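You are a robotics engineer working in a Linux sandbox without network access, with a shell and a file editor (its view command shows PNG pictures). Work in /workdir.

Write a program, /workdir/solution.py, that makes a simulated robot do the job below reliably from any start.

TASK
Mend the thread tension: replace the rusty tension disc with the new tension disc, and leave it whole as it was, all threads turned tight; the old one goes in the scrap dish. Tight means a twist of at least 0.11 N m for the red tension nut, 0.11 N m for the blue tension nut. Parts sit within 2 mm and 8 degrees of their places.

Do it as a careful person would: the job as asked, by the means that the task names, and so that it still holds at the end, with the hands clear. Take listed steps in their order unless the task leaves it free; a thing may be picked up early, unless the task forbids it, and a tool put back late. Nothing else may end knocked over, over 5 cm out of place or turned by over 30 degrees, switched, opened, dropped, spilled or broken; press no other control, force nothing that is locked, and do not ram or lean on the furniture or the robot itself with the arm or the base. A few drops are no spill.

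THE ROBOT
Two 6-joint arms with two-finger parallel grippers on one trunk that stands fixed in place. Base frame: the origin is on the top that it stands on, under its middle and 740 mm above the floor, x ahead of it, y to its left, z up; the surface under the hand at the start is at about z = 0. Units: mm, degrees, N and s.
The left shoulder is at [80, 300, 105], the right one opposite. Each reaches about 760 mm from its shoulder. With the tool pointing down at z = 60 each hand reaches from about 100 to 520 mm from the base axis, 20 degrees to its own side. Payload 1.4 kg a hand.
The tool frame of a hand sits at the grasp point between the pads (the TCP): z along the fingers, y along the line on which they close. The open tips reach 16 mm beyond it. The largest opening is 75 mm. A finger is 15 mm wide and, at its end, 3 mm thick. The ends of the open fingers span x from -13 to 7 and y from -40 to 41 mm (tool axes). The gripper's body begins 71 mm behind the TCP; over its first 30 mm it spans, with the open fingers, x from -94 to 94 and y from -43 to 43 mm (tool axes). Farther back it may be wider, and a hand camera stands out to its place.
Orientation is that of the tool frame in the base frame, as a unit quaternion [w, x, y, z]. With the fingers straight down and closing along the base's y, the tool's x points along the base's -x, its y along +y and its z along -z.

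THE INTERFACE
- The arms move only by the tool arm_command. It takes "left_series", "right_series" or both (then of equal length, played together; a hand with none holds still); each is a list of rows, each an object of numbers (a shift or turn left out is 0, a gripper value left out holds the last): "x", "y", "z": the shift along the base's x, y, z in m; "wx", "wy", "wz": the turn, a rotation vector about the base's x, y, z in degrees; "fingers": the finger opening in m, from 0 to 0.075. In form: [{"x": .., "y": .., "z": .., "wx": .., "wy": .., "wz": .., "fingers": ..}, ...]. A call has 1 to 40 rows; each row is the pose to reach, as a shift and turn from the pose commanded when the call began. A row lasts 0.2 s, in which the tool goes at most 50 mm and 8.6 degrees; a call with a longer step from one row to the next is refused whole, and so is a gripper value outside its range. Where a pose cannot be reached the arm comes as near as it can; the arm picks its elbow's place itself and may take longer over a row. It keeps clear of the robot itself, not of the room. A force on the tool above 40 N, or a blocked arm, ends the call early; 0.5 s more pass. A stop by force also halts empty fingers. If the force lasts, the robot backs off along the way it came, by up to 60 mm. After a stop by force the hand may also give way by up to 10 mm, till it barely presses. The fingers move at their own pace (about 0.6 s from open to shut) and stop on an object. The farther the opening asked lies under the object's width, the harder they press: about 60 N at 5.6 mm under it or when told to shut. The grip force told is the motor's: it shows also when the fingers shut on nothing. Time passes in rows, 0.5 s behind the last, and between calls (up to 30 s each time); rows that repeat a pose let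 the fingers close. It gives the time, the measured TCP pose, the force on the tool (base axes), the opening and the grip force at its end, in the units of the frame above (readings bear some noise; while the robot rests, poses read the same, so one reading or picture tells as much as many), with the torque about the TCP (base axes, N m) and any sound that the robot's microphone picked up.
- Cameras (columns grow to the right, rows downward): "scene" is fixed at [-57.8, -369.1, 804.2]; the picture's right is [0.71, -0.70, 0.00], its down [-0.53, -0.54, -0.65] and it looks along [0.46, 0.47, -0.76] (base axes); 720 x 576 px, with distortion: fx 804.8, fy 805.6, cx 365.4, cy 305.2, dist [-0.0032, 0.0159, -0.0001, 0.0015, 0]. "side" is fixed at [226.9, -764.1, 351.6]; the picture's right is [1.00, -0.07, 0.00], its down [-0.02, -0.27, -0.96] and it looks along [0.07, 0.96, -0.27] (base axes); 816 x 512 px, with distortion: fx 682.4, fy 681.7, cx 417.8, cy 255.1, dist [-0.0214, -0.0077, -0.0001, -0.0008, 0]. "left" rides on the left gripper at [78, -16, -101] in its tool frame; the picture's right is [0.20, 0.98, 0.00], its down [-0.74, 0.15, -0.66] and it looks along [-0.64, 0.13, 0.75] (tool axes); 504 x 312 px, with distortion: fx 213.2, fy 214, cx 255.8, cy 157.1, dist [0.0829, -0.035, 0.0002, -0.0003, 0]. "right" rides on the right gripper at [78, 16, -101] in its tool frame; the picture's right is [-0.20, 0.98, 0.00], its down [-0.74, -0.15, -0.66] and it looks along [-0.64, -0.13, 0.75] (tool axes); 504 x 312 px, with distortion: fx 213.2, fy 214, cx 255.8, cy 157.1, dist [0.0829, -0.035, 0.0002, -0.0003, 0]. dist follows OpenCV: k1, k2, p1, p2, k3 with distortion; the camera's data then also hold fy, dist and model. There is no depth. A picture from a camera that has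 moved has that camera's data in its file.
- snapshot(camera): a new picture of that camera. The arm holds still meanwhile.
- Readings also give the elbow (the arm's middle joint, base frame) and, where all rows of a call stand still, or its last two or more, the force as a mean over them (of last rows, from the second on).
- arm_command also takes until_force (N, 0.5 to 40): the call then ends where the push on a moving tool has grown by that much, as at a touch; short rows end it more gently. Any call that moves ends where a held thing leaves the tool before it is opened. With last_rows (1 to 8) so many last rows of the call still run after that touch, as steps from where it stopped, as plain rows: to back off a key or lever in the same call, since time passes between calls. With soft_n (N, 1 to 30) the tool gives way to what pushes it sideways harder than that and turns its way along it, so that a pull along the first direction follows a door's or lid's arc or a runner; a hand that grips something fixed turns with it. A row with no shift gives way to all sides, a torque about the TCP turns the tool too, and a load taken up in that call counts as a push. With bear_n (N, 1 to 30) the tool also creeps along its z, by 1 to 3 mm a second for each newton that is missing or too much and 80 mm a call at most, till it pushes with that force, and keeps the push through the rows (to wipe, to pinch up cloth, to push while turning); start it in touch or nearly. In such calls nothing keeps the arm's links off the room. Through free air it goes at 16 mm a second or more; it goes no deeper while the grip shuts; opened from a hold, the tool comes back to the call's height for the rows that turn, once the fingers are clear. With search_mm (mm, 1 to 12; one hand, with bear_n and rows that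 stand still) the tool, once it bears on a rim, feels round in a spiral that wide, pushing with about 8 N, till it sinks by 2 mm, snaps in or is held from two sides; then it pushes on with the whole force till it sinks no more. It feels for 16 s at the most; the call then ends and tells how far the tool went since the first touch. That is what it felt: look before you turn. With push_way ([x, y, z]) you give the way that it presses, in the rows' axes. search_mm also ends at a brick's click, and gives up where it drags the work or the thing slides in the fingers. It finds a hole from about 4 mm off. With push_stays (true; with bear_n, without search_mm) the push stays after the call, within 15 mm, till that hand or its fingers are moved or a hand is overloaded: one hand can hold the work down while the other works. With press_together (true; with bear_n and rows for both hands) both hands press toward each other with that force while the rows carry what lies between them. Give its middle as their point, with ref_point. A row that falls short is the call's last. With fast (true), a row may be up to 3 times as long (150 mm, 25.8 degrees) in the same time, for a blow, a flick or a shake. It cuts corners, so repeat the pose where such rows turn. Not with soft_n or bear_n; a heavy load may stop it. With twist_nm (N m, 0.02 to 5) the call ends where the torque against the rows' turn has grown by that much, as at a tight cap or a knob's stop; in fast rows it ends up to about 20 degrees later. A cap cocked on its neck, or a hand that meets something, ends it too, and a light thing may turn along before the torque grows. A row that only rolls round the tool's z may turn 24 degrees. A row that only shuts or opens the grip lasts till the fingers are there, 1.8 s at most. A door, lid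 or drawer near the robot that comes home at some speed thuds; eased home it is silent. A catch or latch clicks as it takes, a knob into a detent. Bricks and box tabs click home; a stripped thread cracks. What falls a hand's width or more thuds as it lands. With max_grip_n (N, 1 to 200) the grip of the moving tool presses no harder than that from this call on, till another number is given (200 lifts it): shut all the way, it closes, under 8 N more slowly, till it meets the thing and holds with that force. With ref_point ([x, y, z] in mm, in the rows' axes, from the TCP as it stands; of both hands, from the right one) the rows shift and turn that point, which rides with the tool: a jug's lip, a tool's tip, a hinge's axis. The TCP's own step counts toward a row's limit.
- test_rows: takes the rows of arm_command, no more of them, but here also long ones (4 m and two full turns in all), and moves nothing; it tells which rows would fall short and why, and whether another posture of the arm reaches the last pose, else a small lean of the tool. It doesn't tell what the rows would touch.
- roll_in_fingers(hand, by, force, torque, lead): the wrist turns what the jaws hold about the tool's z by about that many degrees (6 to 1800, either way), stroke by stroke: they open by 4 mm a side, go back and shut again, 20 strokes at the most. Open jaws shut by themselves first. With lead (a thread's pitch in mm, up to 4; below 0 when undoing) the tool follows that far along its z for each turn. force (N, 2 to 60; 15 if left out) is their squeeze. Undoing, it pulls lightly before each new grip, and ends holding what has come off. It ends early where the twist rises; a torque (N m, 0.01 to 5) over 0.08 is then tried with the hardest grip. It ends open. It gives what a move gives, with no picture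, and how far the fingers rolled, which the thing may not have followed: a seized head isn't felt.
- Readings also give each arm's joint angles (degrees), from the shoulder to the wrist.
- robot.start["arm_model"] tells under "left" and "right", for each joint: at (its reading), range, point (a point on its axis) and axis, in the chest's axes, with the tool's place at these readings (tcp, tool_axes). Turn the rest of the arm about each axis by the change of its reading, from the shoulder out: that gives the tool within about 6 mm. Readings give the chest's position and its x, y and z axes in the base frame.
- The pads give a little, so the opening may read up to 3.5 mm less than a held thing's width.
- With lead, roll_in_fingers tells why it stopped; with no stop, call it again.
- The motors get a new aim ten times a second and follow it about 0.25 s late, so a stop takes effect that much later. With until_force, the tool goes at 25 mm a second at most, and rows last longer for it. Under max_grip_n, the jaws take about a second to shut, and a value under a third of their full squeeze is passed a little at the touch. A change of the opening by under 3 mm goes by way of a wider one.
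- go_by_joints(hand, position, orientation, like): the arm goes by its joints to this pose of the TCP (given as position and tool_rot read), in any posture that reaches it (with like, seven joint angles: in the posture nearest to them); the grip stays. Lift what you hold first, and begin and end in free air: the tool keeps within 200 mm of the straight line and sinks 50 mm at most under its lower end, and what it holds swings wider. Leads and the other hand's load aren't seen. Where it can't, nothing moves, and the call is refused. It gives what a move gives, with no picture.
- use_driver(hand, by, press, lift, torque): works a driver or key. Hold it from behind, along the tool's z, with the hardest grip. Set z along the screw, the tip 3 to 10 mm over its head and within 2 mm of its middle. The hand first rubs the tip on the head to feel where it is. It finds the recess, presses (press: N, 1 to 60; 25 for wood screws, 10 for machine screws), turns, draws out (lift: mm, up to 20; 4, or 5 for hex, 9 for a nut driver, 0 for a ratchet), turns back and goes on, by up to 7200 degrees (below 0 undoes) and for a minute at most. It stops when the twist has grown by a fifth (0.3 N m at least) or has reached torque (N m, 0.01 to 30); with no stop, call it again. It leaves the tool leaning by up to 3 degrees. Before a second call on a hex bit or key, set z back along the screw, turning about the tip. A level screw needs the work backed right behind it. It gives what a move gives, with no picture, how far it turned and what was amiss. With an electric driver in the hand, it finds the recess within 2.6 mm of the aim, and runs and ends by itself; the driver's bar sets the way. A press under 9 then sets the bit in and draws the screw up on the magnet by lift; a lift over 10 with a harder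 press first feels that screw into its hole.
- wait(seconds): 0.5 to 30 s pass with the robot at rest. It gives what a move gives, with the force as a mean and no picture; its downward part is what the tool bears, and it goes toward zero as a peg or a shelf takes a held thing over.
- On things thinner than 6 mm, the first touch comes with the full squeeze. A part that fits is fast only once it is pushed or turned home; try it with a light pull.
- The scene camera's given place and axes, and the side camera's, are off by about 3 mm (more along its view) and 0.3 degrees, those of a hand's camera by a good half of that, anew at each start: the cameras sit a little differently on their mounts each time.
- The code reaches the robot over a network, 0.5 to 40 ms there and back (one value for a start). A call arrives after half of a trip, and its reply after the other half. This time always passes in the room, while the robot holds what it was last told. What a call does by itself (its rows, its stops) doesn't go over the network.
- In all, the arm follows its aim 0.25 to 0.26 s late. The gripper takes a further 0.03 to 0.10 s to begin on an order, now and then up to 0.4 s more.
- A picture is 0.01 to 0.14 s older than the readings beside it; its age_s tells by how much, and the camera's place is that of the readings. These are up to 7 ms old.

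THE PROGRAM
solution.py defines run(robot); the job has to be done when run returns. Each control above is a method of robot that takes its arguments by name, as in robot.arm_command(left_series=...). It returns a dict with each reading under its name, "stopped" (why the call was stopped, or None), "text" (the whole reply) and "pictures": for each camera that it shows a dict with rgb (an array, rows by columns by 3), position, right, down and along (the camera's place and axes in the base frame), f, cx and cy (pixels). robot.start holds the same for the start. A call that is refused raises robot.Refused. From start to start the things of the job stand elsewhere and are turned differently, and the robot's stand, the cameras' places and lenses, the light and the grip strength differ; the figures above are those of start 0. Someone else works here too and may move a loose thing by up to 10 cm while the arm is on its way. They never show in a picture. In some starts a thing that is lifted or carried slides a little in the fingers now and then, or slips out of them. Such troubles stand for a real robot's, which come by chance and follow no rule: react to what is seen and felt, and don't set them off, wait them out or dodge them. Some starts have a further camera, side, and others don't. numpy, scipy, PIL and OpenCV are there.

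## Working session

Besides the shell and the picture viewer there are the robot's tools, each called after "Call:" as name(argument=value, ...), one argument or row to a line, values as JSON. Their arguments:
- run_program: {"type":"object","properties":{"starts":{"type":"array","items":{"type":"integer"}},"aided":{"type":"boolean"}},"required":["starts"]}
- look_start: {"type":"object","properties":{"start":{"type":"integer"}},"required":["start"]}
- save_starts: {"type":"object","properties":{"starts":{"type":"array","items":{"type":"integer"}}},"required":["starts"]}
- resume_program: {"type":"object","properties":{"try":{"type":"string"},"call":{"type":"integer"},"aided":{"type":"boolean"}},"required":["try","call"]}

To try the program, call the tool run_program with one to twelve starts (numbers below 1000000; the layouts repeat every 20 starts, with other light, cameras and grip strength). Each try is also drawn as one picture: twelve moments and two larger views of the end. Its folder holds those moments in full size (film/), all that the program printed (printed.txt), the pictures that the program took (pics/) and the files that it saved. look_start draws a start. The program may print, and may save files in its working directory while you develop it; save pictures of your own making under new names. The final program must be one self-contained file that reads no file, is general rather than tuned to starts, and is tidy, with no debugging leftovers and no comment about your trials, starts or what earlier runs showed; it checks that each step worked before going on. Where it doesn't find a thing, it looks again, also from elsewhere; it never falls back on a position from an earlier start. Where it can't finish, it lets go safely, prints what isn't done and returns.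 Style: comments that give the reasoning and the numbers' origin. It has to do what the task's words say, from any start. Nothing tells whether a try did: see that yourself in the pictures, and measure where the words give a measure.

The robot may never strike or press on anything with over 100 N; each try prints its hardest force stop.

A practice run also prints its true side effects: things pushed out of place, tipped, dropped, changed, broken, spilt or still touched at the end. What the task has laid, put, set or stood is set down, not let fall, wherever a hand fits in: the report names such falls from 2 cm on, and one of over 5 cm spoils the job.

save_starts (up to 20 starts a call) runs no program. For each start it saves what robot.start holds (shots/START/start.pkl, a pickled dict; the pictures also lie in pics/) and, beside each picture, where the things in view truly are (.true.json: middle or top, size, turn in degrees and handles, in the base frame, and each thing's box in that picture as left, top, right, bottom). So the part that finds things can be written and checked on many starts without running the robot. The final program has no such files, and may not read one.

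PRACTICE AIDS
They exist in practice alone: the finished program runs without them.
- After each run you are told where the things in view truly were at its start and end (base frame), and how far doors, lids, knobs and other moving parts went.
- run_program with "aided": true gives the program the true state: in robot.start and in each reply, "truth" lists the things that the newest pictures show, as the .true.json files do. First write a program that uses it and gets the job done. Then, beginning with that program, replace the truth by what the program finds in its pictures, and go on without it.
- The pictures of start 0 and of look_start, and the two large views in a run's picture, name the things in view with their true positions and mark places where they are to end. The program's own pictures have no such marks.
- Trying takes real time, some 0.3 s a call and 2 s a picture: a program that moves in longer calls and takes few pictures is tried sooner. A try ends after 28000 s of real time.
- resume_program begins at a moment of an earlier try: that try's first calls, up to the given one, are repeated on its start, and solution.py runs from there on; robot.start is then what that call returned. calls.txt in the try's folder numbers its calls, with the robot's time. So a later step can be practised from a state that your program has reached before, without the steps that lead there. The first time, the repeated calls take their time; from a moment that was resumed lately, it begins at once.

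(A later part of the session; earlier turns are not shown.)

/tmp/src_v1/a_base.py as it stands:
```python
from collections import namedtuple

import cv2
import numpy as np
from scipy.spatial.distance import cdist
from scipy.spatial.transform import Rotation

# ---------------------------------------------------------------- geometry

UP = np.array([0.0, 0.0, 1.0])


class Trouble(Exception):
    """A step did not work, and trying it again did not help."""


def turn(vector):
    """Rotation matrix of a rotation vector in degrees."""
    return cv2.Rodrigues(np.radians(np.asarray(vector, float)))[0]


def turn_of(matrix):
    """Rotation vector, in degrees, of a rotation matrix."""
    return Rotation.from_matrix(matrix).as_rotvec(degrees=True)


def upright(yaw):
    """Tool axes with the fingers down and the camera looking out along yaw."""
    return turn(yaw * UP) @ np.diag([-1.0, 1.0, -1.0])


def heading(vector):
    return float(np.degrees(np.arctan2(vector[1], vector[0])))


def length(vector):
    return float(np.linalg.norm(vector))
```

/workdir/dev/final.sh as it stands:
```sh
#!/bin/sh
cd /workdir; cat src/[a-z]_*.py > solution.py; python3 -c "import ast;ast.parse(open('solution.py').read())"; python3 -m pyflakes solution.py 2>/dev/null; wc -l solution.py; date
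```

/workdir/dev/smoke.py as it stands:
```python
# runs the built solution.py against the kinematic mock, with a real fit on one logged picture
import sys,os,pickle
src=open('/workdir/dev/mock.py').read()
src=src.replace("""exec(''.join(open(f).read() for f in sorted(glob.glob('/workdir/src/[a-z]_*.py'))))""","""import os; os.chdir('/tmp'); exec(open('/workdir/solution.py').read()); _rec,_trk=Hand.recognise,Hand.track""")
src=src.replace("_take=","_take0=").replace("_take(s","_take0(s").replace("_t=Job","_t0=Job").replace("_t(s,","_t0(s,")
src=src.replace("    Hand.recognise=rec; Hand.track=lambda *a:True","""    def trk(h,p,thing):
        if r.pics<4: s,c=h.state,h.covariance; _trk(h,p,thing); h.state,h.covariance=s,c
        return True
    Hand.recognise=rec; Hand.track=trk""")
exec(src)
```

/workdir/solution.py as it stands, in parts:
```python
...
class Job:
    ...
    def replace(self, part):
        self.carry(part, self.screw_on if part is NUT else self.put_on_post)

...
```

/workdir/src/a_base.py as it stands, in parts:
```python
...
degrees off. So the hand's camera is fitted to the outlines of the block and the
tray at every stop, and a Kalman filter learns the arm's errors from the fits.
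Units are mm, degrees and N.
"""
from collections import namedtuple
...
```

```bash
cd /workdir && cat src/c_arm.py src/d_hand.py
```

```text
# ---------------------------------------------------------------- the arm, as its motors read it

# Half the width of each joint's friction band in degrees, from stepping it to and fro.
FRICTION = np.array([0.3, 0.7, 0.5, 0.45, 0.3, 0.4])
# A dying shake, in friction bands, leaves every joint in the middle of its band.
SHAKE = (2.4, -2.1, 1.8, -1.5, 1.2, -0.9, 0.6, -0.3, 0)


class Arm:
    """Kinematics and rows of one arm."""

    def __init__(self, robot, side):
        self.robot, self.side = robot, side
        model = robot.start["arm_model"][side]
        self.real = [i for i, (low, high) in enumerate(model["range"]) if high > low]
        chest, axes = np.array(robot.start["chest position"]), np.array(robot.start["chest axes"])
        self.home = np.array(model["at"])[self.real]
        self.limits = np.array(model["range"])[self.real]
        self.points = np.array(model["point"])[self.real] @ axes + chest
        self.axes = np.array(model["axis"])[self.real] @ axes
        self.axes /= np.linalg.norm(self.axes, axis=1)[:, None]
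        self.home_pose = (np.array(model["tcp"]) @ axes + chest,
                          Rotation.from_matrix(axes.T @ np.array(model["tool_axes"]).T).as_matrix())
        self.take(robot.start)
        self.aim = self.joints.copy()          # where the arm is meant to be
        self.command = self.joints.copy()      # what it is told, to get it there
        self.way = np.zeros(6)                 # which way each joint went last, -1 to 1
        self.stops = []                        # (joints, way, command - joints) in free air
        self.in_step = True                    # whether the command is known
        self.empty_under = -1                  # an opening under this means that the load is gone

    def forward(self, joints):
        """TCP, tool axes, and the Jacobian (mm and degrees per degree)."""
        rotation, shift, points, axes = np.eye(3), np.zeros(3), [], []
        for point, axis, angle in zip(self.points, self.axes, joints - self.home):
            points.append(rotation @ point + shift)
            axes.append(rotation @ axis)
            step = turn(axis * angle)
            shift = shift + rotation @ (point - step @ point)
            rotation = rotation @ step
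        tcp, axes = rotation @ self.home_pose[0] + shift, np.array(axes)
        jacobian = np.vstack([np.radians(np.cross(axes, tcp - np.array(points))).T, axes.T])
        return tcp, rotation @ self.home_pose[1], jacobian

    def inverse(self, tcp, tool, near):
        """Joint angles for a pose, or None if it is too far away."""
        joints = np.array(near, float)
        for _ in range(50):
            place, axes, jacobian = self.forward(joints)
            error = np.r_[tcp - place, turn_of(tool @ axes.T)]
            if np.abs(error).max() < 0.005:
                return joints
            step = np.linalg.solve(jacobian.T @ jacobian + 1e-4 * np.eye(6), jacobian.T @ error)
            joints += step * min(1, 15 / np.abs(step).max())
        return None

    def take(self, reply):
        """Keep a reply's readings. The TCP reads finer than the joints, so they come from it."""
        self.reply = reply
        w, x, y, z = reply[self.side + "_tool_rot"]
        coarse = np.array(reply[self.side + "_joint angles"])[self.real]
        place, axes, jacobian = self.forward(coarse)
        error = np.r_[reply[self.side + "_position"] - place,
                      turn_of(Rotation.from_quat([x, y, z, w]).as_matrix() @ axes.T)]
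        self.joints = coarse + np.linalg.solve(jacobian.T @ jacobian + 1e-3 * np.eye(6), jacobian.T @ error)
        self.opening = reply[self.side + "_opening"]
        self.grip = reply[self.side + "_finger_force"]
        self.force = np.array(reply[self.side + "_wrist_force"])

    def leads(self, postures, ways):
        """How far the command must lie beyond each posture: the sag, and the friction the way each
        joint goes. Both change smoothly with posture, so they are regressed on the stops so far."""
        leads = ways * FRICTION
        if self.stops:
            at, went, lead = map(np.array, zip(*self.stops[-150:]))
            near = np.exp(-cdist(np.vstack([at, postures]), at, "sqeuclidean") / (2 * 50 ** 2))
            for joint in range(6):
                # Spreads in degrees: sag 0.5 + 0.6 by posture, friction 0.2 + 0.1, a stop's own 0.1 to 0.16.
                both = np.outer(np.r_[went[:, joint], ways[:, joint]], went[:, joint])
                kernel = 0.5 ** 2 + 0.6 ** 2 * near + both * (0.2 ** 2 + 0.1 ** 2 * near)
                scatter = np.diag((0.1 + 0.06 * np.abs(went[:, joint])) ** 2)
                leads[:, joint] += kernel[len(at):] @ np.linalg.solve(
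                    kernel[:len(at)] + scatter, lead[:, joint] - went[:, joint] * FRICTION[joint])
        return leads

    def split(self, commands, scale):
        """Put in more rows where a step comes near a row's limits of 50 mm and 8.6 degrees."""
        rows = [self.command]
        for command in commands:
            (first, first_axes, _), (last, last_axes, _) = self.forward(rows[-1]), self.forward(command)
            size = max(length(last - first) / 44, length(turn_of(last_axes @ first_axes.T)) / 7.8) / scale
            rows += list(np.linspace(rows[-1], command, int(size) + 2)[1:])
        return rows[1:]

    def play(self, path, opening=None, shake=(), free=True, **options):
        """Go through joint angles, one set a row, then shake. False if a call ended early.

        With free, the move ends in free air, so that where it ends tells about sag and friction.
        """
        ways = [self.way]
        for before, joints in zip([self.aim] + path, path):
            ways.append(np.clip(ways[-1] + 8 * (joints - before), -1, 1))
        postures = np.array(path + path[-1:] * len(shake))
        ways = np.array(ways[1:] + [np.zeros(6)] * len(shake))
        commands = postures + self.leads(postures, ways)
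        commands[len(path):] += np.outer(shake, FRICTION)
        commands = self.split(commands, 3 if options.get("fast") else 1)
        for first in range(0, len(commands), 40):
            origin, origin_axes, _ = self.forward(self.command)
            rows = []
            for command in commands[first:first + 40]:
                tcp, axes, _ = self.forward(command)
                values = np.r_[(tcp - origin) / 1000, turn_of(axes @ origin_axes.T)]
                rows.append(dict(zip(("x", "y", "z", "wx", "wy", "wz"), map(float, values))))
                if opening is not None:
                    rows[-1]["fingers"] = float(opening) / 1000
            self.take(self.robot.arm_command(**{self.side + "_series": rows}, **options))
            slipped = self.opening < self.empty_under
            if slipped or self.reply["stopped"] or any("out of reach" in key for key in self.reply):
                self.way, self.in_step = np.zeros(6), False
                self.reckon_command()
                if slipped:
                    raise Lost("a part has slipped out of the fingers")
                return False
            self.command = command
        self.aim, self.way = postures[-1], ways[-1]
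        if free and self.in_step:
            self.stops.append((self.joints, self.way, self.command - self.joints))
        elif free:
            self.reckon_command()
            self.in_step = len(shake) > 0
        return True

    def reckon_command(self):
        """After a stop the robot has changed the command by itself: reckon it from the readings."""
        self.aim = self.joints.copy()
        self.command = self.aim + self.leads(self.aim[None], self.way[None])[0]

    def swing(self, joints, **options):
        """Turn all joints evenly to these angles, 3 degrees a row (under 35 mm at full stretch)."""
        count = int(np.abs(joints - self.aim).max() / 3) + 1
        return self.play(list(np.linspace(self.aim, joints, count + 1)[1:]), **options)


# ---------------------------------------------------------------- the hand, where it truly is

# The left camera on its mount, in the tool frame (task sheet, to more digits from the pictures' data).
MOUNT_PLACE = np.array([77.73, -16.25, -101.82])
MOUNT_AXES = turn([-34.340, -27.958, 74.724])

# The filter's state: what the joints' readings are off by, how three joints sag under the arm's
# weight, a shift and turn of the tool that these do not explain, the camera's seat on its mount,
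# and x, y and yaw of the block and of the tray.
OFFSET, SAG, REST, SEAT = slice(0, 6), slice(6, 9), slice(9, 15), slice(15, 21)
PLACE = {"block": slice(21, 24), "tray": slice(24, 27)}
REST_SPREAD = np.array([0.7] * 3 + [0.25] * 3)      # mm, degrees: left over when many views are fitted
SPREAD = np.r_[2, 1.5, 1.5, 3, 3, 2, [0.7] * 3, REST_SPREAD, [1.5] * 3, [0.15] * 3, [30, 30, 15] * 2]
PEG_SEAT, PIN_TOP, TRAY_FLOOR, DISH_FLOOR = 20.0, 31.4, 6.2, 4.0
SLABS = (("block", (100, 50), 22), ("block", (88, 38), 28), ("tray", (122, 67), TRAY_FLOOR))      # half sizes, top
EDGE_NOISE = 0.45            # pixels: three times an edge's scatter, as neighbours err alike


class Hand:
    """The left hand. A Kalman filter over its pictures tells where it and the things truly are."""

    def __init__(self, robot):
        self.robot, self.arm = robot, Arm(robot, "left")
        self.state = np.zeros(len(SPREAD))
        self.state[SAG] = -0.8, -0.3, -0.3
        self.covariance = np.diag(SPREAD ** 2)
        self.last_view = self.arm.joints
        self.known = set()           # things whose place the state holds
        self.red_nut_on = True
        self.taken = {}              # peg: height of what lies on it
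        self.load = None             # corners of the held part, in the tool frame

    # -- poses

    def bend(self, joints, state):
        """True minus read joint angles. A joint's share in lifting the TCP stands for its load."""
        bend = state[OFFSET].copy()
        bend[1:4] += state[SAG] * self.arm.forward(joints)[2][2, 1:4] / 5
        return bend

    def pose(self, state=None, joints=None):
        state = self.state if state is None else state
        joints = self.arm.joints if joints is None else joints
        tcp, tool, _ = self.arm.forward(joints + self.bend(joints, state))
        return tcp + state[REST][:3], turn(state[REST][3:]) @ tool

    def joints_for(self, tcp, tool, near=None):
        """Read joint angles for a true pose. Where the wrist would come within 3 degrees of its
        end, or the elbow would straighten, the tool leans outward about the fingertips instead."""
        near = self.arm.aim if near is None else near
        rest = self.state[REST]
        tips = tcp + TIP * tool[:, 2] - rest[:3]
        outward = np.cross(tips - self.arm.points[0], UP)
        for lean in np.r_[0:12:0.5, 12:70:2]:
            leaning = turn(lean * outward / length(outward)) @ turn(-rest[3:]) @ tool
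            joints = self.arm.inverse(tips - TIP * leaning[:, 2], leaning, near)
            if joints is not None:
                joints = joints - self.bend(joints - self.bend(joints, self.state), self.state)
                margin = np.minimum(joints - self.arm.limits[:, 0], self.arm.limits[:, 1] - joints)
                if margin.min() > 3 and margin[2] > 20:
                    return joints
        raise Trouble("a place is out of the arm's reach")

    def mount(self, state=None):
        seat = (self.state if state is None else state)[SEAT]
        return MOUNT_PLACE + seat[:3], MOUNT_AXES @ turn(seat[3:])

    def camera(self, frame=None, state=None):
        """The camera's place and axes: in the base frame, a thing's, or that of the "fingers"."""
        state = self.state if state is None else state
        eye, axes = self.mount(state)
        if frame == "fingers":
            return eye, axes
        tcp, tool = self.pose(state)
        eye, axes = tcp + tool @ eye, tool @ axes
        if frame is None:
            return eye, axes
        x, y, yaw = state[PLACE[frame]]
        back = turn(-yaw * UP)
        return back @ (eye - [x, y, 0]), back @ axes

    def point(self, thing, own, z):
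        """A point of the block or the tray, in the base frame."""
        x, y, yaw = self.state[PLACE[thing]]
        return turn(yaw * UP) @ np.r_[own, z] + [x, y, 0]

    def from_thing(self, thing, camera):
        """A camera given in the frame of the block or the tray, in the base frame."""
        eye, axes = camera
        return self.point(thing, eye[:2], eye[2]), turn(self.state[PLACE[thing]][2] * UP) @ axes

    def within(self, thing, points):
        """Points of the base frame, as x and y on the block or the tray."""
        x, y, yaw = self.state[PLACE[thing]]
        return (points[..., :2] - [x, y]) @ turn(yaw * UP)[:2, :2]

    def floor(self, points):
        """Height of the block, the tray or the table under points of the base frame."""
        return np.max([top * (np.abs(self.within(thing, points)) < half).all(-1) for thing, half, top in SLABS], 0)

    # -- looking

    def snap(self):
        picture = Picture(self.robot.snapshot(camera="left")["pictures"]["left"])
        eye, axes = self.mount()
        for hull in finger_hulls(self.arm.opening) + ([] if self.load is None else [self.load]):
            picture.cover((hull - eye) @ axes)
        # The unexplained rest is new after some 25 degrees of travel, and a little so at every view.
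        keep = 0.96 * np.exp(-length(self.arm.joints - self.last_view) / 25)
        self.last_view = self.arm.joints
        self.state[REST] *= keep
        self.covariance[REST] *= keep
        self.covariance[:, REST] *= keep
        self.covariance[REST, REST] += np.diag((1 - keep ** 2) * REST_SPREAD ** 2)
        for place in PLACE.values():         # neither block nor tray is fixed to the table
            self.covariance[place, place] += 0.1 ** 2 * np.eye(3)
        return picture

    def view(self):
        """Take a picture and follow whatever shows in it. Gives it with its camera."""
        picture = self.snap()
        for thing in sorted(self.known):
            self.track(picture, thing)
        return picture, self.camera()

    def outlines(self, thing, eye):
        if thing == "fingers":
            return finger_outlines(self.arm.opening)
        return block_outlines(eye, self.red_nut_on) if thing == "block" else tray_outlines(eye, self.taken)

    def fit(self, picture, thing, prior, covariance, reaches):
        """Pull a thing's outlines onto the picture's edges.

        Gives the share of its visible points that then lie on an edge, those
        points, and the new state and covariance.
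        """
        state, size = prior.copy(), len(prior)
        certainty = np.linalg.inv(covariance)
        for reach in reaches:
            eye, axes = self.camera(thing, state)
            moved = [self.camera(thing, state + step) for step in 0.01 * np.eye(size)]
            camera_by_state = np.array([np.r_[(e - eye) @ axes, np.radians(turn_of(axes.T @ a))]
                                        for e, a in moved]).T / 0.01
            outlines = self.outlines(thing, eye)
            seen, edges, normals, steps = picture.edges(outlines, (eye, axes), reach, thing != "fingers")
            found = steps > 0
            if found.sum() < 25:
                return 0.0, outlines.points[:0], prior, covariance
            points, normals = (outlines.points[found] - eye) @ axes, normals[found]
            pixels = picture.pixels(points)
            gaps = ((edges[found] - pixels) * normals).sum(1)
            slope = np.stack([((picture.pixels(points + step) - pixels) * normals).sum(1) / 0.01
                              for step in 0.01 * np.eye(3)], 1)
            # Blur fattens or thins each kind of outline by some 0.2 pixels: one more unknown each.
            kinds = outlines.kinds[found][:, None] == np.unique(outlines.kinds[found])
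            design = np.c_[np.c_[-slope, np.cross(slope, points)] @ camera_by_state, kinds]
            pull = np.r_[certainty @ (prior - state), np.zeros(kinds.shape[1])]
            left = gaps
            for scale in reach / np.array([2, 4, 6, 8]) + 0.1:       # stray edges count ever less
                weights = np.minimum(steps[found] / 20, 1) ** 2 / (1 + (left / scale) ** 2) / EDGE_NOISE ** 2
                normal = design.T @ (design * weights[:, None])
                normal[:size, :size] += certainty
                normal[size:, size:] += np.eye(kinds.shape[1]) / 0.2 ** 2
                change = np.linalg.solve(normal, design.T @ (weights * gaps) + pull)
                left = gaps - design @ change
            state = state + change[:size]
        found[found] = np.abs(left) < 0.8
        # A thing shifted along its sides still fits there, so each kind of outline must fit in part.
        shares = [2 * found[own].mean() for own in seen & (outlines.kinds == np.unique(outlines.kinds)[:, None])
                  if own.sum() > 20]
        return min(shares + [found[seen].mean()]), outlines.points[found], state, np.linalg.inv(normal)[:size, :size]

    def track(self, picture, thing):
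        """Update the state from a thing that is about where it was. False if it is not."""
        covariance = self.covariance.copy()
        for sigmas in (5, 10):
            share, points, state, after = self.fit(picture, thing, self.state, covariance, (7, 4, 2, 2))
            if share < 0.62 or len(points) < 35:         # a true fit has a share of 0.8 or more
                return False
            change = state - self.state
            if change @ np.linalg.solve(covariance, change) < sigmas ** 2:
                self.state, self.covariance = state, after
                return True
            if thing in PLACE:                           # the arm's errors do not explain it: it was nudged
                covariance[PLACE[thing], PLACE[thing]] += np.diag([5, 5, 2]) ** 2
        return False

    def recognise(self, picture, thing):
        """Find a thing anywhere in the picture."""
        place = PLACE[thing]
        covariance = self.covariance.copy()
        covariance[place], covariance[:, place] = 0, 0
        covariance[place, place] = np.diag(SPREAD[place] ** 2)
        for guess in (guess_block if thing == "block" else guess_tray)(picture, self.camera()):
            prior = self.state.copy()
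            prior[place] = guess
            share, points, state, after = self.fit(picture, thing, prior, covariance, (12, 10, 8, 6, 4, 3, 2, 2))
            # The tray's corners are all alike: it takes more than its width along a side, or both sides.
            if share > 0.72 and len(points) > 90 and (thing == "block" or any(np.ptp(points[:, :2], axis=0) > [150, 139])):
                self.state, self.covariance = state, after
                self.known.add(thing)
                return True
        return False

    # -- moving

    def line(self, tcp, tool, step):
        """Joint angles along the way to a pose, at most step mm and 7 degrees a row. The way
        curves round the arm's base, as a straight one might bring the camera too near it."""
        origin, origin_tool = self.pose(joints=self.arm.aim)
        base = self.arm.points[0]
        sweep = (heading(tcp - base) - heading(origin - base) + 180) % 360 - 180
        back = turn(-sweep * UP)
        shift, swing = back @ (tcp - base) + base - origin, turn_of(back @ tool @ origin_tool.T)
        arc = np.radians(sweep) * max(length((end - base)[:2]) for end in (origin, tcp))
        count = int(max(np.hypot(length(shift), arc) / step, length(swing + sweep * UP) / 7)) + 1
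        path = [self.arm.aim]
        for share in np.arange(1, count + 1) / count:
            about = turn(share * sweep * UP)
            path.append(self.joints_for(base + about @ (origin + share * shift - base),
                                        about @ turn(share * swing) @ origin_tool, path[-1]))
        return path[1:]

    def go(self, tcp, tool, step=30, **options):
        return self.arm.play(self.line(tcp, tool, step), **options)

    def roll(self, tcp, yaw, step=18, **options):
        """Turn the upright tool about itself to this yaw."""
        origin, tool = self.pose(joints=self.arm.aim)
        middle = heading(origin - self.arm.points[0])
        first = middle + (heading(-tool[:, 0]) - middle + 180) % 360 - 180
        count = int(abs(yaw - first) / step) + 1
        path = [self.arm.aim]
        for share in np.arange(1, count + 1) / count:
            path.append(self.joints_for(origin + share * (tcp - origin), upright(first + share * (yaw - first)), path[-1]))
        return self.arm.play(path[1:], fast=step > 8, **options)

    def set_fingers(self, opening, **options):
        self.arm.play([self.arm.aim], opening=opening, free=False, **options)
```

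```bash
cd /workdir && sed -n 1,300p src/e_job.py
```

```text
# ---------------------------------------------------------------- the job

# foot: its height on the post. below: how far under its foot the fingertips may go there without
# meeting a wider part. width: the opening read on it. profile: radius and height of its lower and
# upper rim, of the lower and upper end of its hole, and of a hub.
Part = namedtuple("Part", "name foot height below width profile")
NUT = Part("red nut", 92, 15, 0.5, 23.6, ((12, 3.9), (12, 13.7), (3.3, 0), (3.3, 15), (7.2, 0)))
WASHER = Part("washer", 88, 4, 2.5, 20, ((10.5, 0), (10.3, 4), (3.7, 0), (3.7, 4)))
SPRING = Part("spring", 70, 18, -5, 16.5, ((10, 0), (6.3, 18), (7.5, 0), (4.3, 18)))
CUP = Part("cup", 67, 7, -0.8, 27.7, ((14.4, 0), (14.4, 7), (3.7, 0), (3.7, 1)))
FELT = Part("felt pad", 63, 4, -0.8, 26.5, ((14, 0), (14, 4), (3.7, 0), (3.7, 4)))
UPPER_DISC = Part("upper disc", 59.5, 3.5, 0.5, 30.8, ((16, 2.5), (16, 3.5), (3.7, 0), (3.7, 3.5)))
RUSTY_DISC = Part("rusty disc", 56, 3.5, 1.5, 30.8, ((16.3, 0), (16, 1), (3.7, 0), (3.7, 3.5)))
NEW_DISC = RUSTY_DISC._replace(name="new disc")
STACK = (NUT, WASHER, SPRING, CUP, FELT, UPPER_DISC)       # what lies over the rusty disc, top down

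# A place for a part: on which thing, where on it, and the top of the post or pin there.
Site = namedtuple("Site", "thing xy top")
POST = Site("block", RED_POST, 104.0)
BLUE_SITE = Site("block", BLUE_POST, 104.0)
BENCH = Site("tray", np.array([-60.0, 125.0]), 0)      # free table beyond the tray
CLEAR = 118                  # fingertips and load pass over the nuts (107 mm) at this height
HOVER = 138                  # of the TCP, for looking and turning
HARD = 200                   # no limit on the squeeze
SLIDE = 8                    # a part may hang so much lower in the fingers than it was gripped
OPEN = 42                    # 5 mm a side round the widest part
TIPS = np.array([0, 0, TIP])
# The tool's yaw from each thing's. At the block the fingers then close 20 degrees off the line of
# the posts, which keeps them clear of the thread guide and the blue nut in the camera's view.
FACING = {"block": 70, "tray": 90}
STROKE = 112                 # the wrist turns 118 degrees either way
LEAD = 2 * STROKE / 360      # mm a stroke, at a pitch of 1 mm
# The twist reads about 0.05 N m of the wrist's own friction, and scatters by as much again.
TIGHT = 0.26


class Job:
    def __init__(self, robot):
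        self.robot, self.hand = robot, Hand(robot)
        self.arm, self.go = self.hand.arm, self.hand.go
        self.base = self.arm.points[0] * [1, 1, 0]
        self.part, self.foot = None, TIPS          # what is held, and its foot in the tool frame
        self.lies = {part: (POST, part.foot) for part in STACK + (RUSTY_DISC,)}     # site, and its foot there

    # -- finding things

    def survey(self):
        """Look over the table from above, till the block and the tray are known."""
        hand = self.hand
        for radius, bearing, yaw in ((220, -40, -40), (220, 0, 0), (220, -70, -70), (300, -50, -20),
                                     (150, 0, 0), (150, -40, -40), (300, 0, 0), (220, 35, 35),
                                     (150, -70, -70), (300, -70, -70), (300, 30, 30)):
            hand.go(self.base + turn(bearing * UP) @ [radius, 0, 165], upright(yaw))
            picture = hand.snap()
            for thing in ("block", "tray"):
                if thing in hand.known:
                    hand.track(picture, thing)
                else:
                    hand.recognise(picture, thing)
            if len(hand.known) == 2:
                return
        raise Trouble("the %s is nowhere to be seen" % min({"block", "tray"} - hand.known))

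    def look(self, thing):
        """Take a picture and follow the thing in it. False if it had to be found anew."""
        self.picture = self.hand.snap()
        if self.hand.track(self.picture, thing):
            return True
        if not self.hand.recognise(self.picture, thing):
            self.hand.known.discard(thing)
        return False

    def find_new_disc(self):
        """It lies on the one peg whose shoulder does not show."""
        unseen = list(range(len(PEGS)))
        for peg in sorted(unseen, key=lambda peg: PEGS[peg][::-1] @ [10, -1]):
            if peg in unseen:
                self.approach(Site("tray", PEGS[peg], PIN_TOP))
                shares = bare_pegs(self.picture, self.hand.camera("tray"))
                unseen = [peg for peg in unseen if peg not in shares]
                if min(shares.values(), default=1) < 0.5:
                    return min(shares, key=shares.get)
        raise Trouble("the new disc is not on the tray")

    # -- moving

    def pose_at(self, site, z, spot, yaw=None):
        """The upright pose that brings a spot of the tool frame to the height z over a site."""
        if yaw is None:
            yaw = self.hand.state[PLACE[site.thing]][2] + FACING[site.thing]
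            # Low and near its base the hand only fits with the camera turned aside (by test_rows).
            if site.thing == "tray" and length(self.hand.point(site.thing, site.xy, 0) - self.base) < 190:
                yaw = self.bearing(site) + 38
        return self.hand.point(site.thing, site.xy, z) - upright(yaw) @ spot, upright(yaw)

    def miss(self, site, z, spot):
        """How far that spot now is from there, in the base frame."""
        tcp, tool = self.hand.pose()
        return tcp + tool @ spot - self.hand.point(site.thing, site.xy, z)

    def bearing(self, site):
        return heading(self.hand.point(site.thing, site.xy, 0) - self.base)

    def stand(self, radius, bearing, z, **options):
        """Upright, so far from the arm's base, and looking away from it."""
        self.go(self.base + turn(bearing * UP) @ [radius, 0, z], upright(bearing), **options)

    def rise(self, step=10):
        """Straight up, till fingers and load are clear of everything."""
        tcp, tool = self.hand.pose(joints=self.arm.aim)
        lift = CLEAR + max(TIP, self.foot[2]) - tcp[2]
        if lift > 2:
            self.go(tcp + lift * UP, tool, step)

    def approach(self, site, yaw=None):
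        """Come to stand high over a site, and see that it is still there."""
        for _ in range(4):
            self.rise()
            if site.thing not in self.hand.known:
                self.survey()
            self.go(*self.pose_at(site, CLEAR, self.foot * [1, 1, 0] + [0, 0, max(TIP, self.foot[2])], yaw))
            if self.look(site.thing):
                return
        raise Trouble("the %s cannot be followed in the pictures" % site.thing)

    def settle(self, site, z, spot, across, up, yaw=None):
        """Shake the arm into place and look, till it is within these limits or gets no nearer."""
        for attempt in range(6):
            self.go(*self.pose_at(site, z, spot, yaw), step=12, shake=SHAKE)
            if not self.look(site.thing):
                self.approach(site, yaw)
                continue
            miss = self.miss(site, z, spot) / (1 + 0.1 * attempt)
            if length(miss[:2]) < across and abs(miss[2]) < up:
                return
        if length(self.miss(site, z, spot)) > 4.5:
            raise Trouble("the hand does not come to its place over the %s" % site.thing)

    # -- taking and leaving

    def note(self, part, place=None):
        """Keep where a part lies (site, and its foot there), or that it lies nowhere known."""
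        self.lies.pop(part, None)
        if place:
            self.lies[part] = place
        self.hand.taken = {peg: other.height for other, (site, _) in self.lies.items() for peg in range(len(PEGS))
                           if site.thing == "tray" and length(PEGS[peg] - site.xy) < 10}

    def hold(self, part, foot):
        self.part, self.foot = part, foot
        self.hand.load, self.arm.empty_under = None, -1
        if part:
            self.arm.empty_under = 0.65 * part.width
            ring = circle(np.zeros(2), part.profile[0][0] + 2, 16)[0]
            self.hand.load = foot + np.vstack([np.c_[ring, np.full(16, z)] for z in (1, -part.height - 1)])

    def take(self, part, site, z, below):
        """Grip the part whose foot is at z, so hard that it cannot pivot, and draw it off its post or pin."""
        for _ in range(4):
            self.approach(site)
            self.settle(site, z - below, TIPS + [0.5, 0, 0], 1.5, 0.5)
            self.hand.set_fingers(0, max_grip_n=HARD)
            if abs(self.arm.opening - part.width) < 2.2:
                foot = -self.hand.pose()[1].T @ self.miss(site, z, np.zeros(3))
                self.hold(part, foot * [1, 0, 1])
                if site is not POST or self.comes_alone():
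                    self.go(*self.pose_at(site, site.top + 5, self.foot), step=4, free=False)
                    return
                self.go(*self.pose_at(site, z - 1, self.foot), step=4, free=False)
            self.let_go()
        raise Lost("the %s is not where it should be" % part.name)

    def comes_alone(self):
        """Lift the held part to the post's end, and see that the stack under it has stayed down."""
        self.go(*self.pose_at(POST, POST.top - 5, self.foot), step=4, free=False)
        if self.part is RUSTY_DISC:
            return True
        self.look("block")
        rust = rust_heights(self.picture, self.hand.camera("block"))
        # Only the rusty disc's edge shows, at 54 to 60 mm, till the upper disc bares its face.
        return all(rust[:1 if self.part is UPPER_DISC else None] < 66)

    def check_load(self):
        """See in the last picture where the part lies in the fingers."""
        shift = find_held(self.picture, self.hand.mount(), self.part, self.foot)
        # Picture and reckoning are about equally good; a bigger gap means that it has slid.
        self.hold(self.part, self.foot + [shift if abs(shift) > 1.5 else shift / 2, 0, 0])

    def thread(self, site):
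        """Bring the held part's hole onto the post or pin, and some way down it."""
        for bias in (0, 0, 1, -1, 2, -2, 0):
            self.check_load()
            # Going down, and more so bearing down, the soft arm creeps away from its base.
            inward = self.pose_at(site, 0, TIPS)[1].T @ turn(self.bearing(site) * UP) @ [-1, 0, 0]
            spot = self.foot + [bias, 0, 0]
            self.settle(site, site.top + 4, spot - 0.3 * inward, 0.55, 1.5)
            self.go(*self.pose_at(site, site.top - 4, spot - 0.3 * inward), step=1.5, free=False)
            if self.miss(site, site.top, spot)[2] > -1.7:            # it sits on the top: wiggle
                self.go(*self.pose_at(site, site.top - 4, spot - 1.3 * inward), shake=SHAKE, free=False)
            over = self.miss(site, site.top, spot)[2]
            if over < -1.7:
                depth = 7 if self.part is NUT and site is POST else 10      # the thread starts 6 mm down
                self.go(*self.pose_at(site, site.top - depth, spot), step=2, free=False)
                if self.miss(site, site.top, spot)[2] < -depth / 2:
                    return
            elif over > 1.5:
                # It has slid down in the fingers, along the line of sight, where pictures tell little.
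                sight = (self.foot - MOUNT_PLACE) * [1, 0, 1]
                self.hold(self.part, self.foot + over * sight / sight[2])
            self.go(*self.pose_at(site, site.top + 6, self.foot), step=3)
            self.look(site.thing)
        raise Trouble("the %s does not go onto its %s" % (self.part.name, "post" if site is POST else "peg"))

    def let_go(self):
        self.hold(None, TIPS)
        self.hand.set_fingers(OPEN)

    def lay_aside(self, site):
        """Set the held part down on a peg, or on the tray's floor."""
        part, seat = self.part, PEG_SEAT if site.top == PIN_TOP else TRAY_FLOOR
        self.approach(site)
        if site.top == PIN_TOP:
            self.thread(site)
        else:
            self.check_load()
            self.settle(site, seat + 6, self.foot, 2, 2)
        self.go(*self.pose_at(site, seat - 0.7, self.foot), step=2, free=False)
        miss = self.miss(site, seat, self.foot)
        if miss[2] > SLIDE:
            raise Trouble("the %s does not come to rest on the tray" % part.name)
        self.let_go()
        shift = (turn(-self.hand.state[PLACE["tray"]][2] * UP) @ miss)[:2]
        if site.top == PIN_TOP:              # the pin leaves it 1.3 mm of play
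            shift *= min(1, 1.3 / length(shift))
        self.note(part, (site._replace(xy=site.xy + shift), seat))

    def put_on_post(self):
        part = self.part
        self.approach(POST)
        self.thread(POST)
        # The tips stop short of the part underneath; from there it slides 3 mm at most.
        lowest = part.foot + max(0, TIP - self.foot[2] - part.below)
        self.go(*self.pose_at(POST, lowest, self.foot), step=4, free=False)
        if self.miss(POST, lowest, self.foot)[2] > SLIDE:
            raise Trouble("the %s sticks on the post" % part.name)
        self.let_go()

    def scrap(self):
        """Set the held disc down in the scrap dish."""
        hand = self.hand
        self.rise()
        middle = None
        for radius, bearing in ((350, -55), (350, -75), (220, -35), (330, -30), (200, 0), (200, 30)):
            self.stand(radius, bearing, 160)
            found = find_dish(hand.snap(), hand.camera())
            if found:
                middle = found[0]
                break
        if middle is None:
            raise Trouble("the scrap dish is nowhere to be seen")
        for _ in range(4):
            # Rolled, the wrist reaches 60 mm farther before the tool must lean, and its camera is out of the way.
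            far = length(middle - self.base[:2]) > 400
            yaw = heading(middle - self.base[:2]) + (100 if far else 0)
            tcp, tool = np.r_[middle, CLEAR + TIP + 12], upright(yaw)
            hand.roll(hand.pose(joints=self.arm.aim)[0], heading(hand.pose()[0] - self.base) + (100 if far else 0))
            self.arm.swing(hand.joints_for(tcp, tool))
            found = find_dish(hand.snap(), hand.camera())
            if not found:
                raise Trouble("the scrap dish is lost from sight")
            moved, middle = length(found[0] - middle), found[0]
            if moved < 25:
                break
        above = self.arm.aim
        low = hand.joints_for(np.r_[middle, DISH_FLOOR + TIP], tool)
        lean = np.arccos(-hand.pose(joints=low)[1][2, 2])
        path = [above]
        for z in np.r_[np.linspace(CLEAR, 25, 7), np.linspace(20, DISH_FLOOR, 5)] + 17 * np.sin(lean):
            path.append(hand.joints_for(np.r_[middle, z + TIP], tool, path[-1]))
        self.arm.play(path[1:], free=False)
        self.let_go()
        self.arm.play(path[-3::-1])
        self.arm.swing(hand.joints_for(*self.pose_at(POST, CLEAR + 12, TIPS, self.bearing(POST))))

    # -- the nuts

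    def regrip_nut(self, site, z, yaw, squeeze):
        """Open, turn the hand back round the nut whose foot is at z, and shut it again."""
        self.hand.set_fingers(36)
        self.hand.roll(*self.axis(site, z, yaw))
        self.hand.set_fingers(0, max_grip_n=squeeze)
        if abs(self.arm.opening - NUT.width) > 2:
            raise Lost("the fingers do not find the nut")

    def axis(self, site, z, yaw):
        return self.hand.point(site.thing, site.xy, z - NUT.below + TIP), self.bearing(site) + yaw

    def unscrew(self):
```

```bash
cd /workdir && sed -n 300,600p src/e_job.py
```

```text
    def unscrew(self):
        """Undo the red nut, pulling lightly at each stroke, till it comes up with the hand."""
        hand = self.hand
        self.approach(POST)
        self.settle(POST, NUT.foot - NUT.below, TIPS, 1.5, 1)
        for yaw in (STROKE, -STROKE):      # seen from both ends of a stroke, the wrist's errors show
            hand.roll(*self.axis(POST, NUT.foot, yaw))
            self.look("block")
        hand.red_nut_on = False
        ease = np.zeros(3)
        for stroke in range(16):
            z = min(NUT.foot + stroke * LEAD, POST.top - 6)
            self.regrip_nut(POST, z, -STROKE, 30)
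            tcp, yaw = self.axis(POST, z + LEAD, STROKE)
            hand.roll(tcp + ease + 4 * UP, yaw, free=False)
            # Pulled sideways the nut binds on the post, so aim where the nut itself has put the hand.
            lag = hand.pose()[0] - tcp
            ease = lag * [1, 1, 0]
            if lag[2] > 1.2:
                hand.roll(tcp + ease + 10 * UP, yaw, shake=SHAKE, free=False)
                if (hand.pose()[0] - tcp)[2] > 4.5 and abs(self.arm.opening - NUT.width) < 2:
                    self.hold(NUT, TIPS - [0, 0, NUT.below])
                    self.rise(4)
                    hand.roll(hand.pose(joints=self.arm.aim)[0], self.bearing(POST))
                    return
                hand.roll(tcp + ease, yaw, free=False)
        raise Trouble("the red nut does not come off")

    def screw_on(self):
        self.approach(POST)
        self.thread(POST)
        z = POST.top - 6
        self.hold(None, TIPS)
        for stroke in range(16):
            z = max(z - LEAD, NUT.foot)
            push = 2 if stroke < 2 else 0
            turned = self.hand.roll(*self.axis(POST, z - push, -STROKE), free=False, twist_nm=0.17, max_grip_n=25)
            if (not turned or self.twist() > 0.16) and self.tighten(POST):
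                self.hand.red_nut_on = True
                return
            self.regrip_nut(POST, z, STROKE, 25)
        raise Trouble("the red nut does not get tight")

    def twist(self):
        return self.arm.reply["left_ft_torque"][2]

    def tighten(self, site):
        """With the hardest grip, turn a nut on in small steps. True once it bears the twist."""
        yaw = 100
        self.hand.set_fingers(36)
        self.hand.roll(*self.axis(site, NUT.foot + 1, yaw), shake=SHAKE)
        self.regrip_nut(site, NUT.foot + 1, yaw, HARD)
        twists = [0]
        while yaw > 40:
            yaw -= 2 if twists[-1] > 0.17 else 4
            self.hand.roll(*self.axis(site, NUT.foot + 1, yaw), step=5, free=False)
            twists.append(self.twist())
            if min(twists[-2:]) > TIGHT:
                self.hand.set_fingers(OPEN)
                return True
        return False

    def check_blue_nut(self):
        self.approach(BLUE_SITE, self.bearing(BLUE_SITE) + 70)
        self.settle(BLUE_SITE, NUT.foot, TIPS, 1.5, 1, self.bearing(BLUE_SITE) + 70)
        if not any(self.tighten(BLUE_SITE) for _ in range(3)):
            raise Trouble("the blue nut does not get tight")

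    # -- getting back a part that has fallen

    def search(self, part):
        """See where the table has changed, and look at that spot from four sides. Gives what locate does."""
        hand = self.hand
        self.rise()
        views = []
        for joints, _, _ in self.lookouts:
            self.go(*hand.pose(joints=joints), shake=SHAKE)
            views.append(hand.view())
        earlier = [(picture, list(map(hand.from_thing, PLACE, cameras))) for _, picture, cameras in self.lookouts]
        # What the job itself has changed, with the shade around it.
        bodies = [(hand.point(site.thing, site.xy, 0)[:2], 22, low, high) for site, low, high in
                  [(POST, 56, 108), (self.new_peg, 10, 25)]
                  + [(site, z - 10, z + other.height) for other, (site, z) in self.lies.items()]]
        spots = [(0.3, self.last_place, self.last_place + UP)]       # a part in plain view gives more than 0.3
        for _ in range(3):
            spots.append(find_change(earlier, views, hand.floor, bodies, self.last_place))
            bodies.append((spots[-1][1][:2], 22, 0, 20))
        for share, near, eye in sorted(spots, key=lambda spot: -spot[0]):
            radius, bearing = length((near - self.base)[:2]), heading(near - self.base)
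            aside = np.arcsin(min(120 / radius, 0.7))
            close = []
            for distance, angle in ((radius * np.cos(aside) - 20, -aside), (radius, 0), (radius - 100, 0),
                                    (radius * np.cos(aside) - 20, aside)):
                self.stand(np.clip(distance, 140, 380), np.clip(bearing + np.degrees(angle), -80, 35), HOVER)
                close.append(hand.view())
            middle, axis, match = locate(part, close, hand.floor, near, eye)
            another = any(length(middle - hand.point(site.thing, site.xy, z)) < 12 for site, z in self.lies.values())
            # Other things match by up to 0.45, and so may the see-through spring: then the change must tell.
            if match + share / 2 > 0.62 and not another:
                self.last_place = middle.copy()
                return middle, axis, match
        raise Trouble("the %s has fallen and is nowhere to be seen" % part.name)

    def free_grip(self, part, tips, axis, failed):
        """The yaw and lean that leave the open fingers the most room, closing across the part's axis."""
        shapes = [(thing, rectangle(*half, 0, 4), top + 3) for thing, half, top in SLABS]
        shapes += [("tray", circle(peg, radius, 12), top) for peg in PEGS for radius, top in ((7.5, 20), (2.3, 32))]
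        shapes += [("block", circle(post, radius, 16), top) for post in (RED_POST, BLUE_POST)
                   for radius, top in ((17, 75), (12, 108))]
        shapes += [(site.thing, circle(site.xy, other.width / 2 + 1, 16), z + other.height)
                   for other, (site, z) in self.lies.items()]
        points = np.array([self.hand.point(thing, xy, top) for thing, shape, top in shapes for xy in shape[0]]) - tips
        bearing = heading(tips - self.base)

        def score(grip):
            yaw, lean = grip
            x, y, height = (points[points[:, 2] > 4] @ upright(yaw, lean) * [-1, 1, -1]).T
            # The hand's outline by the height over its tips, from pictures and the task sheet.
            front, back, inside, outside = (np.interp(height, (0, 27, 57, 80, 86), row) for row in (
                (4, 29, 100, 100, 100), (7, 7, 10, 12, 94),
                [part.width / 2 - 2] * 4 + [0], part.width / 2 + 6 + np.array([3, 8, 20, 25, 25])))
            room = np.max([x - front, -x - back, np.abs(y) - outside, inside - np.abs(y), -height], 0).min(initial=4)
            askew = abs(axis @ upright(yaw)[:, 1])
            again = sum(length(np.subtract(grip, other)) < 18 for other in failed)
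            # Rolled, the wrist reaches farther, and the fingers' wings keep off what stands beyond.
            return room - 40 * askew ** 2 - abs(lean) / 8 - 3 * again - abs(yaw - bearing - 70) / 200

        near = length((tips - self.base)[:2]) < 190      # see pose_at
        return max(((bearing + roll, lean) for roll in range(-110, 111, 5) for lean in (0, 20, -20)
                    if not (near and abs(roll) < 38)), key=score)

    def come_down(self, tcp, tool):
        """Bring the hand to a pose near the table, from straight above."""
        over = np.r_[tcp[:2], HOVER + max(0, self.foot[2] - TIP)]
        self.go(over, upright(heading(tcp - self.base) + 38))        # so the wrist never turns past its end
        self.go(over, tool)
        self.go(tcp + 25 * UP, tool, shake=SHAKE)
        self.go(tcp, tool, step=2.5, free=False)

    def leave_on_bench(self, tool, spot, height, topple=False):
        """Set the held part down on the free table, with a spot of the tool frame at this height."""
        self.rise()
        self.last_place = self.hand.point("tray", BENCH.xy, height)
        self.come_down(self.last_place - tool @ spot, tool)
        if topple:               # in a light grip it pivots on, over its lower edge
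            self.hand.set_fingers(0, max_grip_n=3)
            self.go(self.last_place - tool @ spot + turn(heading(tool[:, 0]) * UP) @ [18, 0, -10], tool,
                    step=1.5, free=False)
        self.let_go()

    def recover(self, part):
        """Take up a fallen part again. One that does not plainly lie flat and right side up is first
        taken to the free table, and there tipped over as often as it needs."""
        hand, failed = self.hand, []
        for _ in range(10):
            middle, axis, match = self.search(part)
            dish = part is RUSTY_DISC and find_dish(*hand.view())
            if dish and (0 if failed else 35) < length(dish[0] - middle[:2]) < 60:
                return           # it lies where it belongs, too near the dish's wall to be set down anew
            if part in (WASHER, FELT, RUSTY_DISC) and axis[2] < 0:       # either side may be up
                axis = -axis
            flat = axis[2] > 0.99
            depth = 4 + part.height / 2 * abs(axis[2])                   # of the tips beyond its middle
            if flat:
                middle[2] = part.height / 2 + min(hand.floor(middle), PEG_SEAT,
                                                  key=lambda z: abs(z + part.height / 2 - middle[2]))
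                depth -= 1
            if part is SPRING:
                depth = min(depth, 6)
            left = self.bearing(BENCH) + 90
            ahead, aside, _ = axis @ turn(left * UP)
            on_bench = length(middle - hand.point("tray", BENCH.xy, 0)) < 40
            tipping = on_bench and axis[2] < 0.5 and ahead > -0.3 and abs(aside) < 0.4
            if tipping:          # fingers and body let the hand lean 28 degrees one way and 50 the other
                (yaw, lean), release = (left, 28), upright(left - 170, -50)
            else:
                yaw, lean = self.free_grip(part, middle - depth * UP, axis, failed)
                release = upright(left if axis @ upright(yaw)[:, 0] <= 0 else left - 180, lean)
            hand.set_fingers(part.width + 12)
            # Leaning, the fingers end in their lower corner, which then has to meet the part's middle.
            tcp = middle - upright(yaw, lean) @ [1 - lean / 9, 0, TIP - depth]
            self.come_down(tcp, upright(yaw, lean))
            if (hand.pose()[0] - tcp)[2] < 12:                           # else they stand on something
                hand.set_fingers(0, max_grip_n=HARD)
            if not -4 < self.arm.opening - part.width < 5:
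                failed.append((yaw, lean))
                self.let_go()
                continue
            tcp, tool = hand.pose()
            middle, axis = (middle - tcp) @ tool * [1, 0, 1], axis @ tool
            self.hold(part, middle + [0, 0, reach_down(part, tool @ axis)])
            self.go(tcp + 30 * UP, tool, step=4, free=False)
            if flat and axis[2] < -0.99 and (on_bench or match > 0.62):
                return
            self.leave_on_bench(release, middle, reach_down(part, release @ axis) - 1, tipping and part.height < 8)
            failed = []
        raise Trouble("the fallen %s cannot be taken up right side up" % part.name)

    # -- the whole

    def stow_right_arm(self):
        """It has no part in the job, and stands over where the dish may be."""
        rows = [{"x": -0.11 * share, "y": -0.2 * share, "z": 0.02 * share, "wz": -30 * share}
                for share in np.linspace(0, 1, 8)[1:]]
        self.robot.arm_command(right_series=rows)

    def fetch(self, part):
        if part not in self.lies:
            return self.recover(part)
        site, z = self.lies[part]
        self.last_place = self.hand.point(site.thing, site.xy, 10)
        if site is not POST:
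            self.take(part, site, z, -3 if part is SPRING else 0.5 if part in (NUT, UPPER_DISC) else 2)
        elif part is NUT:
            self.unscrew()
        else:
            self.take(part, POST, z, part.below)
        self.note(part)

    def carry(self, part, deliver):
        """Fetch a part and deliver it. If it is lost on the way, or lies so badly in the fingers
        that it does not go to its place, take it up anew from where it then is."""
        for _ in range(5):
            try:
                self.fetch(part)
                return deliver() if self.part else None
            except Lost as lost:
                print("With the %s: %s." % (part.name, lost))
                on_post = self.part and length(self.miss(POST, 0, self.foot)[:2]) < 25
                self.note(part, (POST, part.foot) if on_post else None)
                if self.part:
                    self.last_place = np.r_[self.hand.pose()[0][:2], 10]
                self.let_go()
            except Trouble as trouble:
                if not self.part:
                    raise
                print("With the %s: %s." % (part.name, trouble))
                self.note(part)
                self.leave_on_bench(upright(self.bearing(BENCH) + 90), self.foot, 0)
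        raise Trouble("the %s does not get to its place in five attempts" % part.name)

    def remove(self, part):
        if part is RUSTY_DISC:
            self.carry(part, self.scrap)
        elif part is SPRING:               # its bore would slip over a peg's shoulder
            self.carry(part, partial(self.lay_aside, Site("tray", np.zeros(2), 0)))
        else:
            self.carry(part, partial(self.lay_aside, Site("tray", PEGS[self.pegs.pop(0)], PIN_TOP)))

    def replace(self, part):
        self.carry(part, self.screw_on if part is NUT else self.put_on_post)

    def prepare(self):
        hand = self.hand
        self.stow_right_arm()
        hand.go(self.base + [270, 0, 160], upright(0), opening=OPEN)
        hand.track(hand.snap(), "fingers")
        self.survey()
        new = self.find_new_disc()
        self.new_peg = Site("tray", PEGS[new], PIN_TOP)
        self.note(NEW_DISC, (self.new_peg, PEG_SEAT))
        # The arm is at its best some 270 mm from its base.
        self.pegs = sorted(set(range(len(PEGS))) - {new},
                           key=lambda peg: abs(length(hand.point("tray", PEGS[peg], 0) - self.base) - 270))
        # Pictures of the ground that the parts pass over, to tell by where one has fallen.
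        self.lookouts = []
        for site, ends in ((Site("tray", np.zeros(2), 0), (170, 320)), (POST, (320, 170))):
            for radius in ends:
                self.stand(radius, self.bearing(site), 190, shake=SHAKE)
                self.lookouts.append((self.arm.joints, hand.view()[0], list(map(hand.camera, PLACE))))

    def steps(self):
        return ([("find the block, the tray and the new disc", self.prepare)]
                + [("take off the " + part.name, partial(self.remove, part)) for part in STACK + (RUSTY_DISC,)]
                + [("put on the " + part.name, partial(self.replace, part)) for part in (NEW_DISC,) + STACK[::-1]]
                + [("tighten the blue nut", self.check_blue_nut)])

    def withdraw(self):
        """Set down what is still held, and lift the hand clear."""
        try:
            if self.part:
                self.leave_on_bench(upright(self.bearing(BENCH) + 90), self.foot, 0)
        finally:
            self.let_go()
            self.rise()


def run(robot):
    job = Job(robot)
    steps = job.steps()
    try:
        try:
            while steps:
                steps[0][1]()
                steps.pop(0)
        finally:
            job.withdraw()
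    except (Trouble, robot.Refused) as trouble:
        print("Stopped: %s." % trouble)
    print("Not done: %s." % "; ".join(name for name, _ in steps) if steps else "Done.")
```

```bash
cd /workdir && python3 - <<'E'
p='src/a_base.py'
s=open(p).read()
s=s.replace('''tray at every stop, and a Kalman filter learns the arm's errors from the fits.
Units are mm, degrees and N.''','''tray at every stop, and a Kalman filter learns the arm's errors from the fits.
A part that slips out of the fingers is sought in pictures and taken up again.
Units are mm, degrees and N.''')
open(p,'w').write(s)
E
dev/final.sh; timeout 500 python3 dev/smoke.py 3 | tail -15; grep -n "print(\|open(\|pickle\|truth\|imwrite\|save" solution.py; cp solution.py dev/solution_037.py; rm -rf dev/src_037; cp -r src dev/src_037
```

```text
1543 solution.py
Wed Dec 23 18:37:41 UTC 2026
Done.
3 sim 428 calls 207 pics 74 cpu 5
1471:                print("With the %s: %s." % (part.name, lost))
1480:                print("With the %s: %s." % (part.name, trouble))
1542:        print("Stopped: %s." % trouble)
1543:    print("Not done: %s." % "; ".join(name for name, _ in steps) if steps else "Done.")
```

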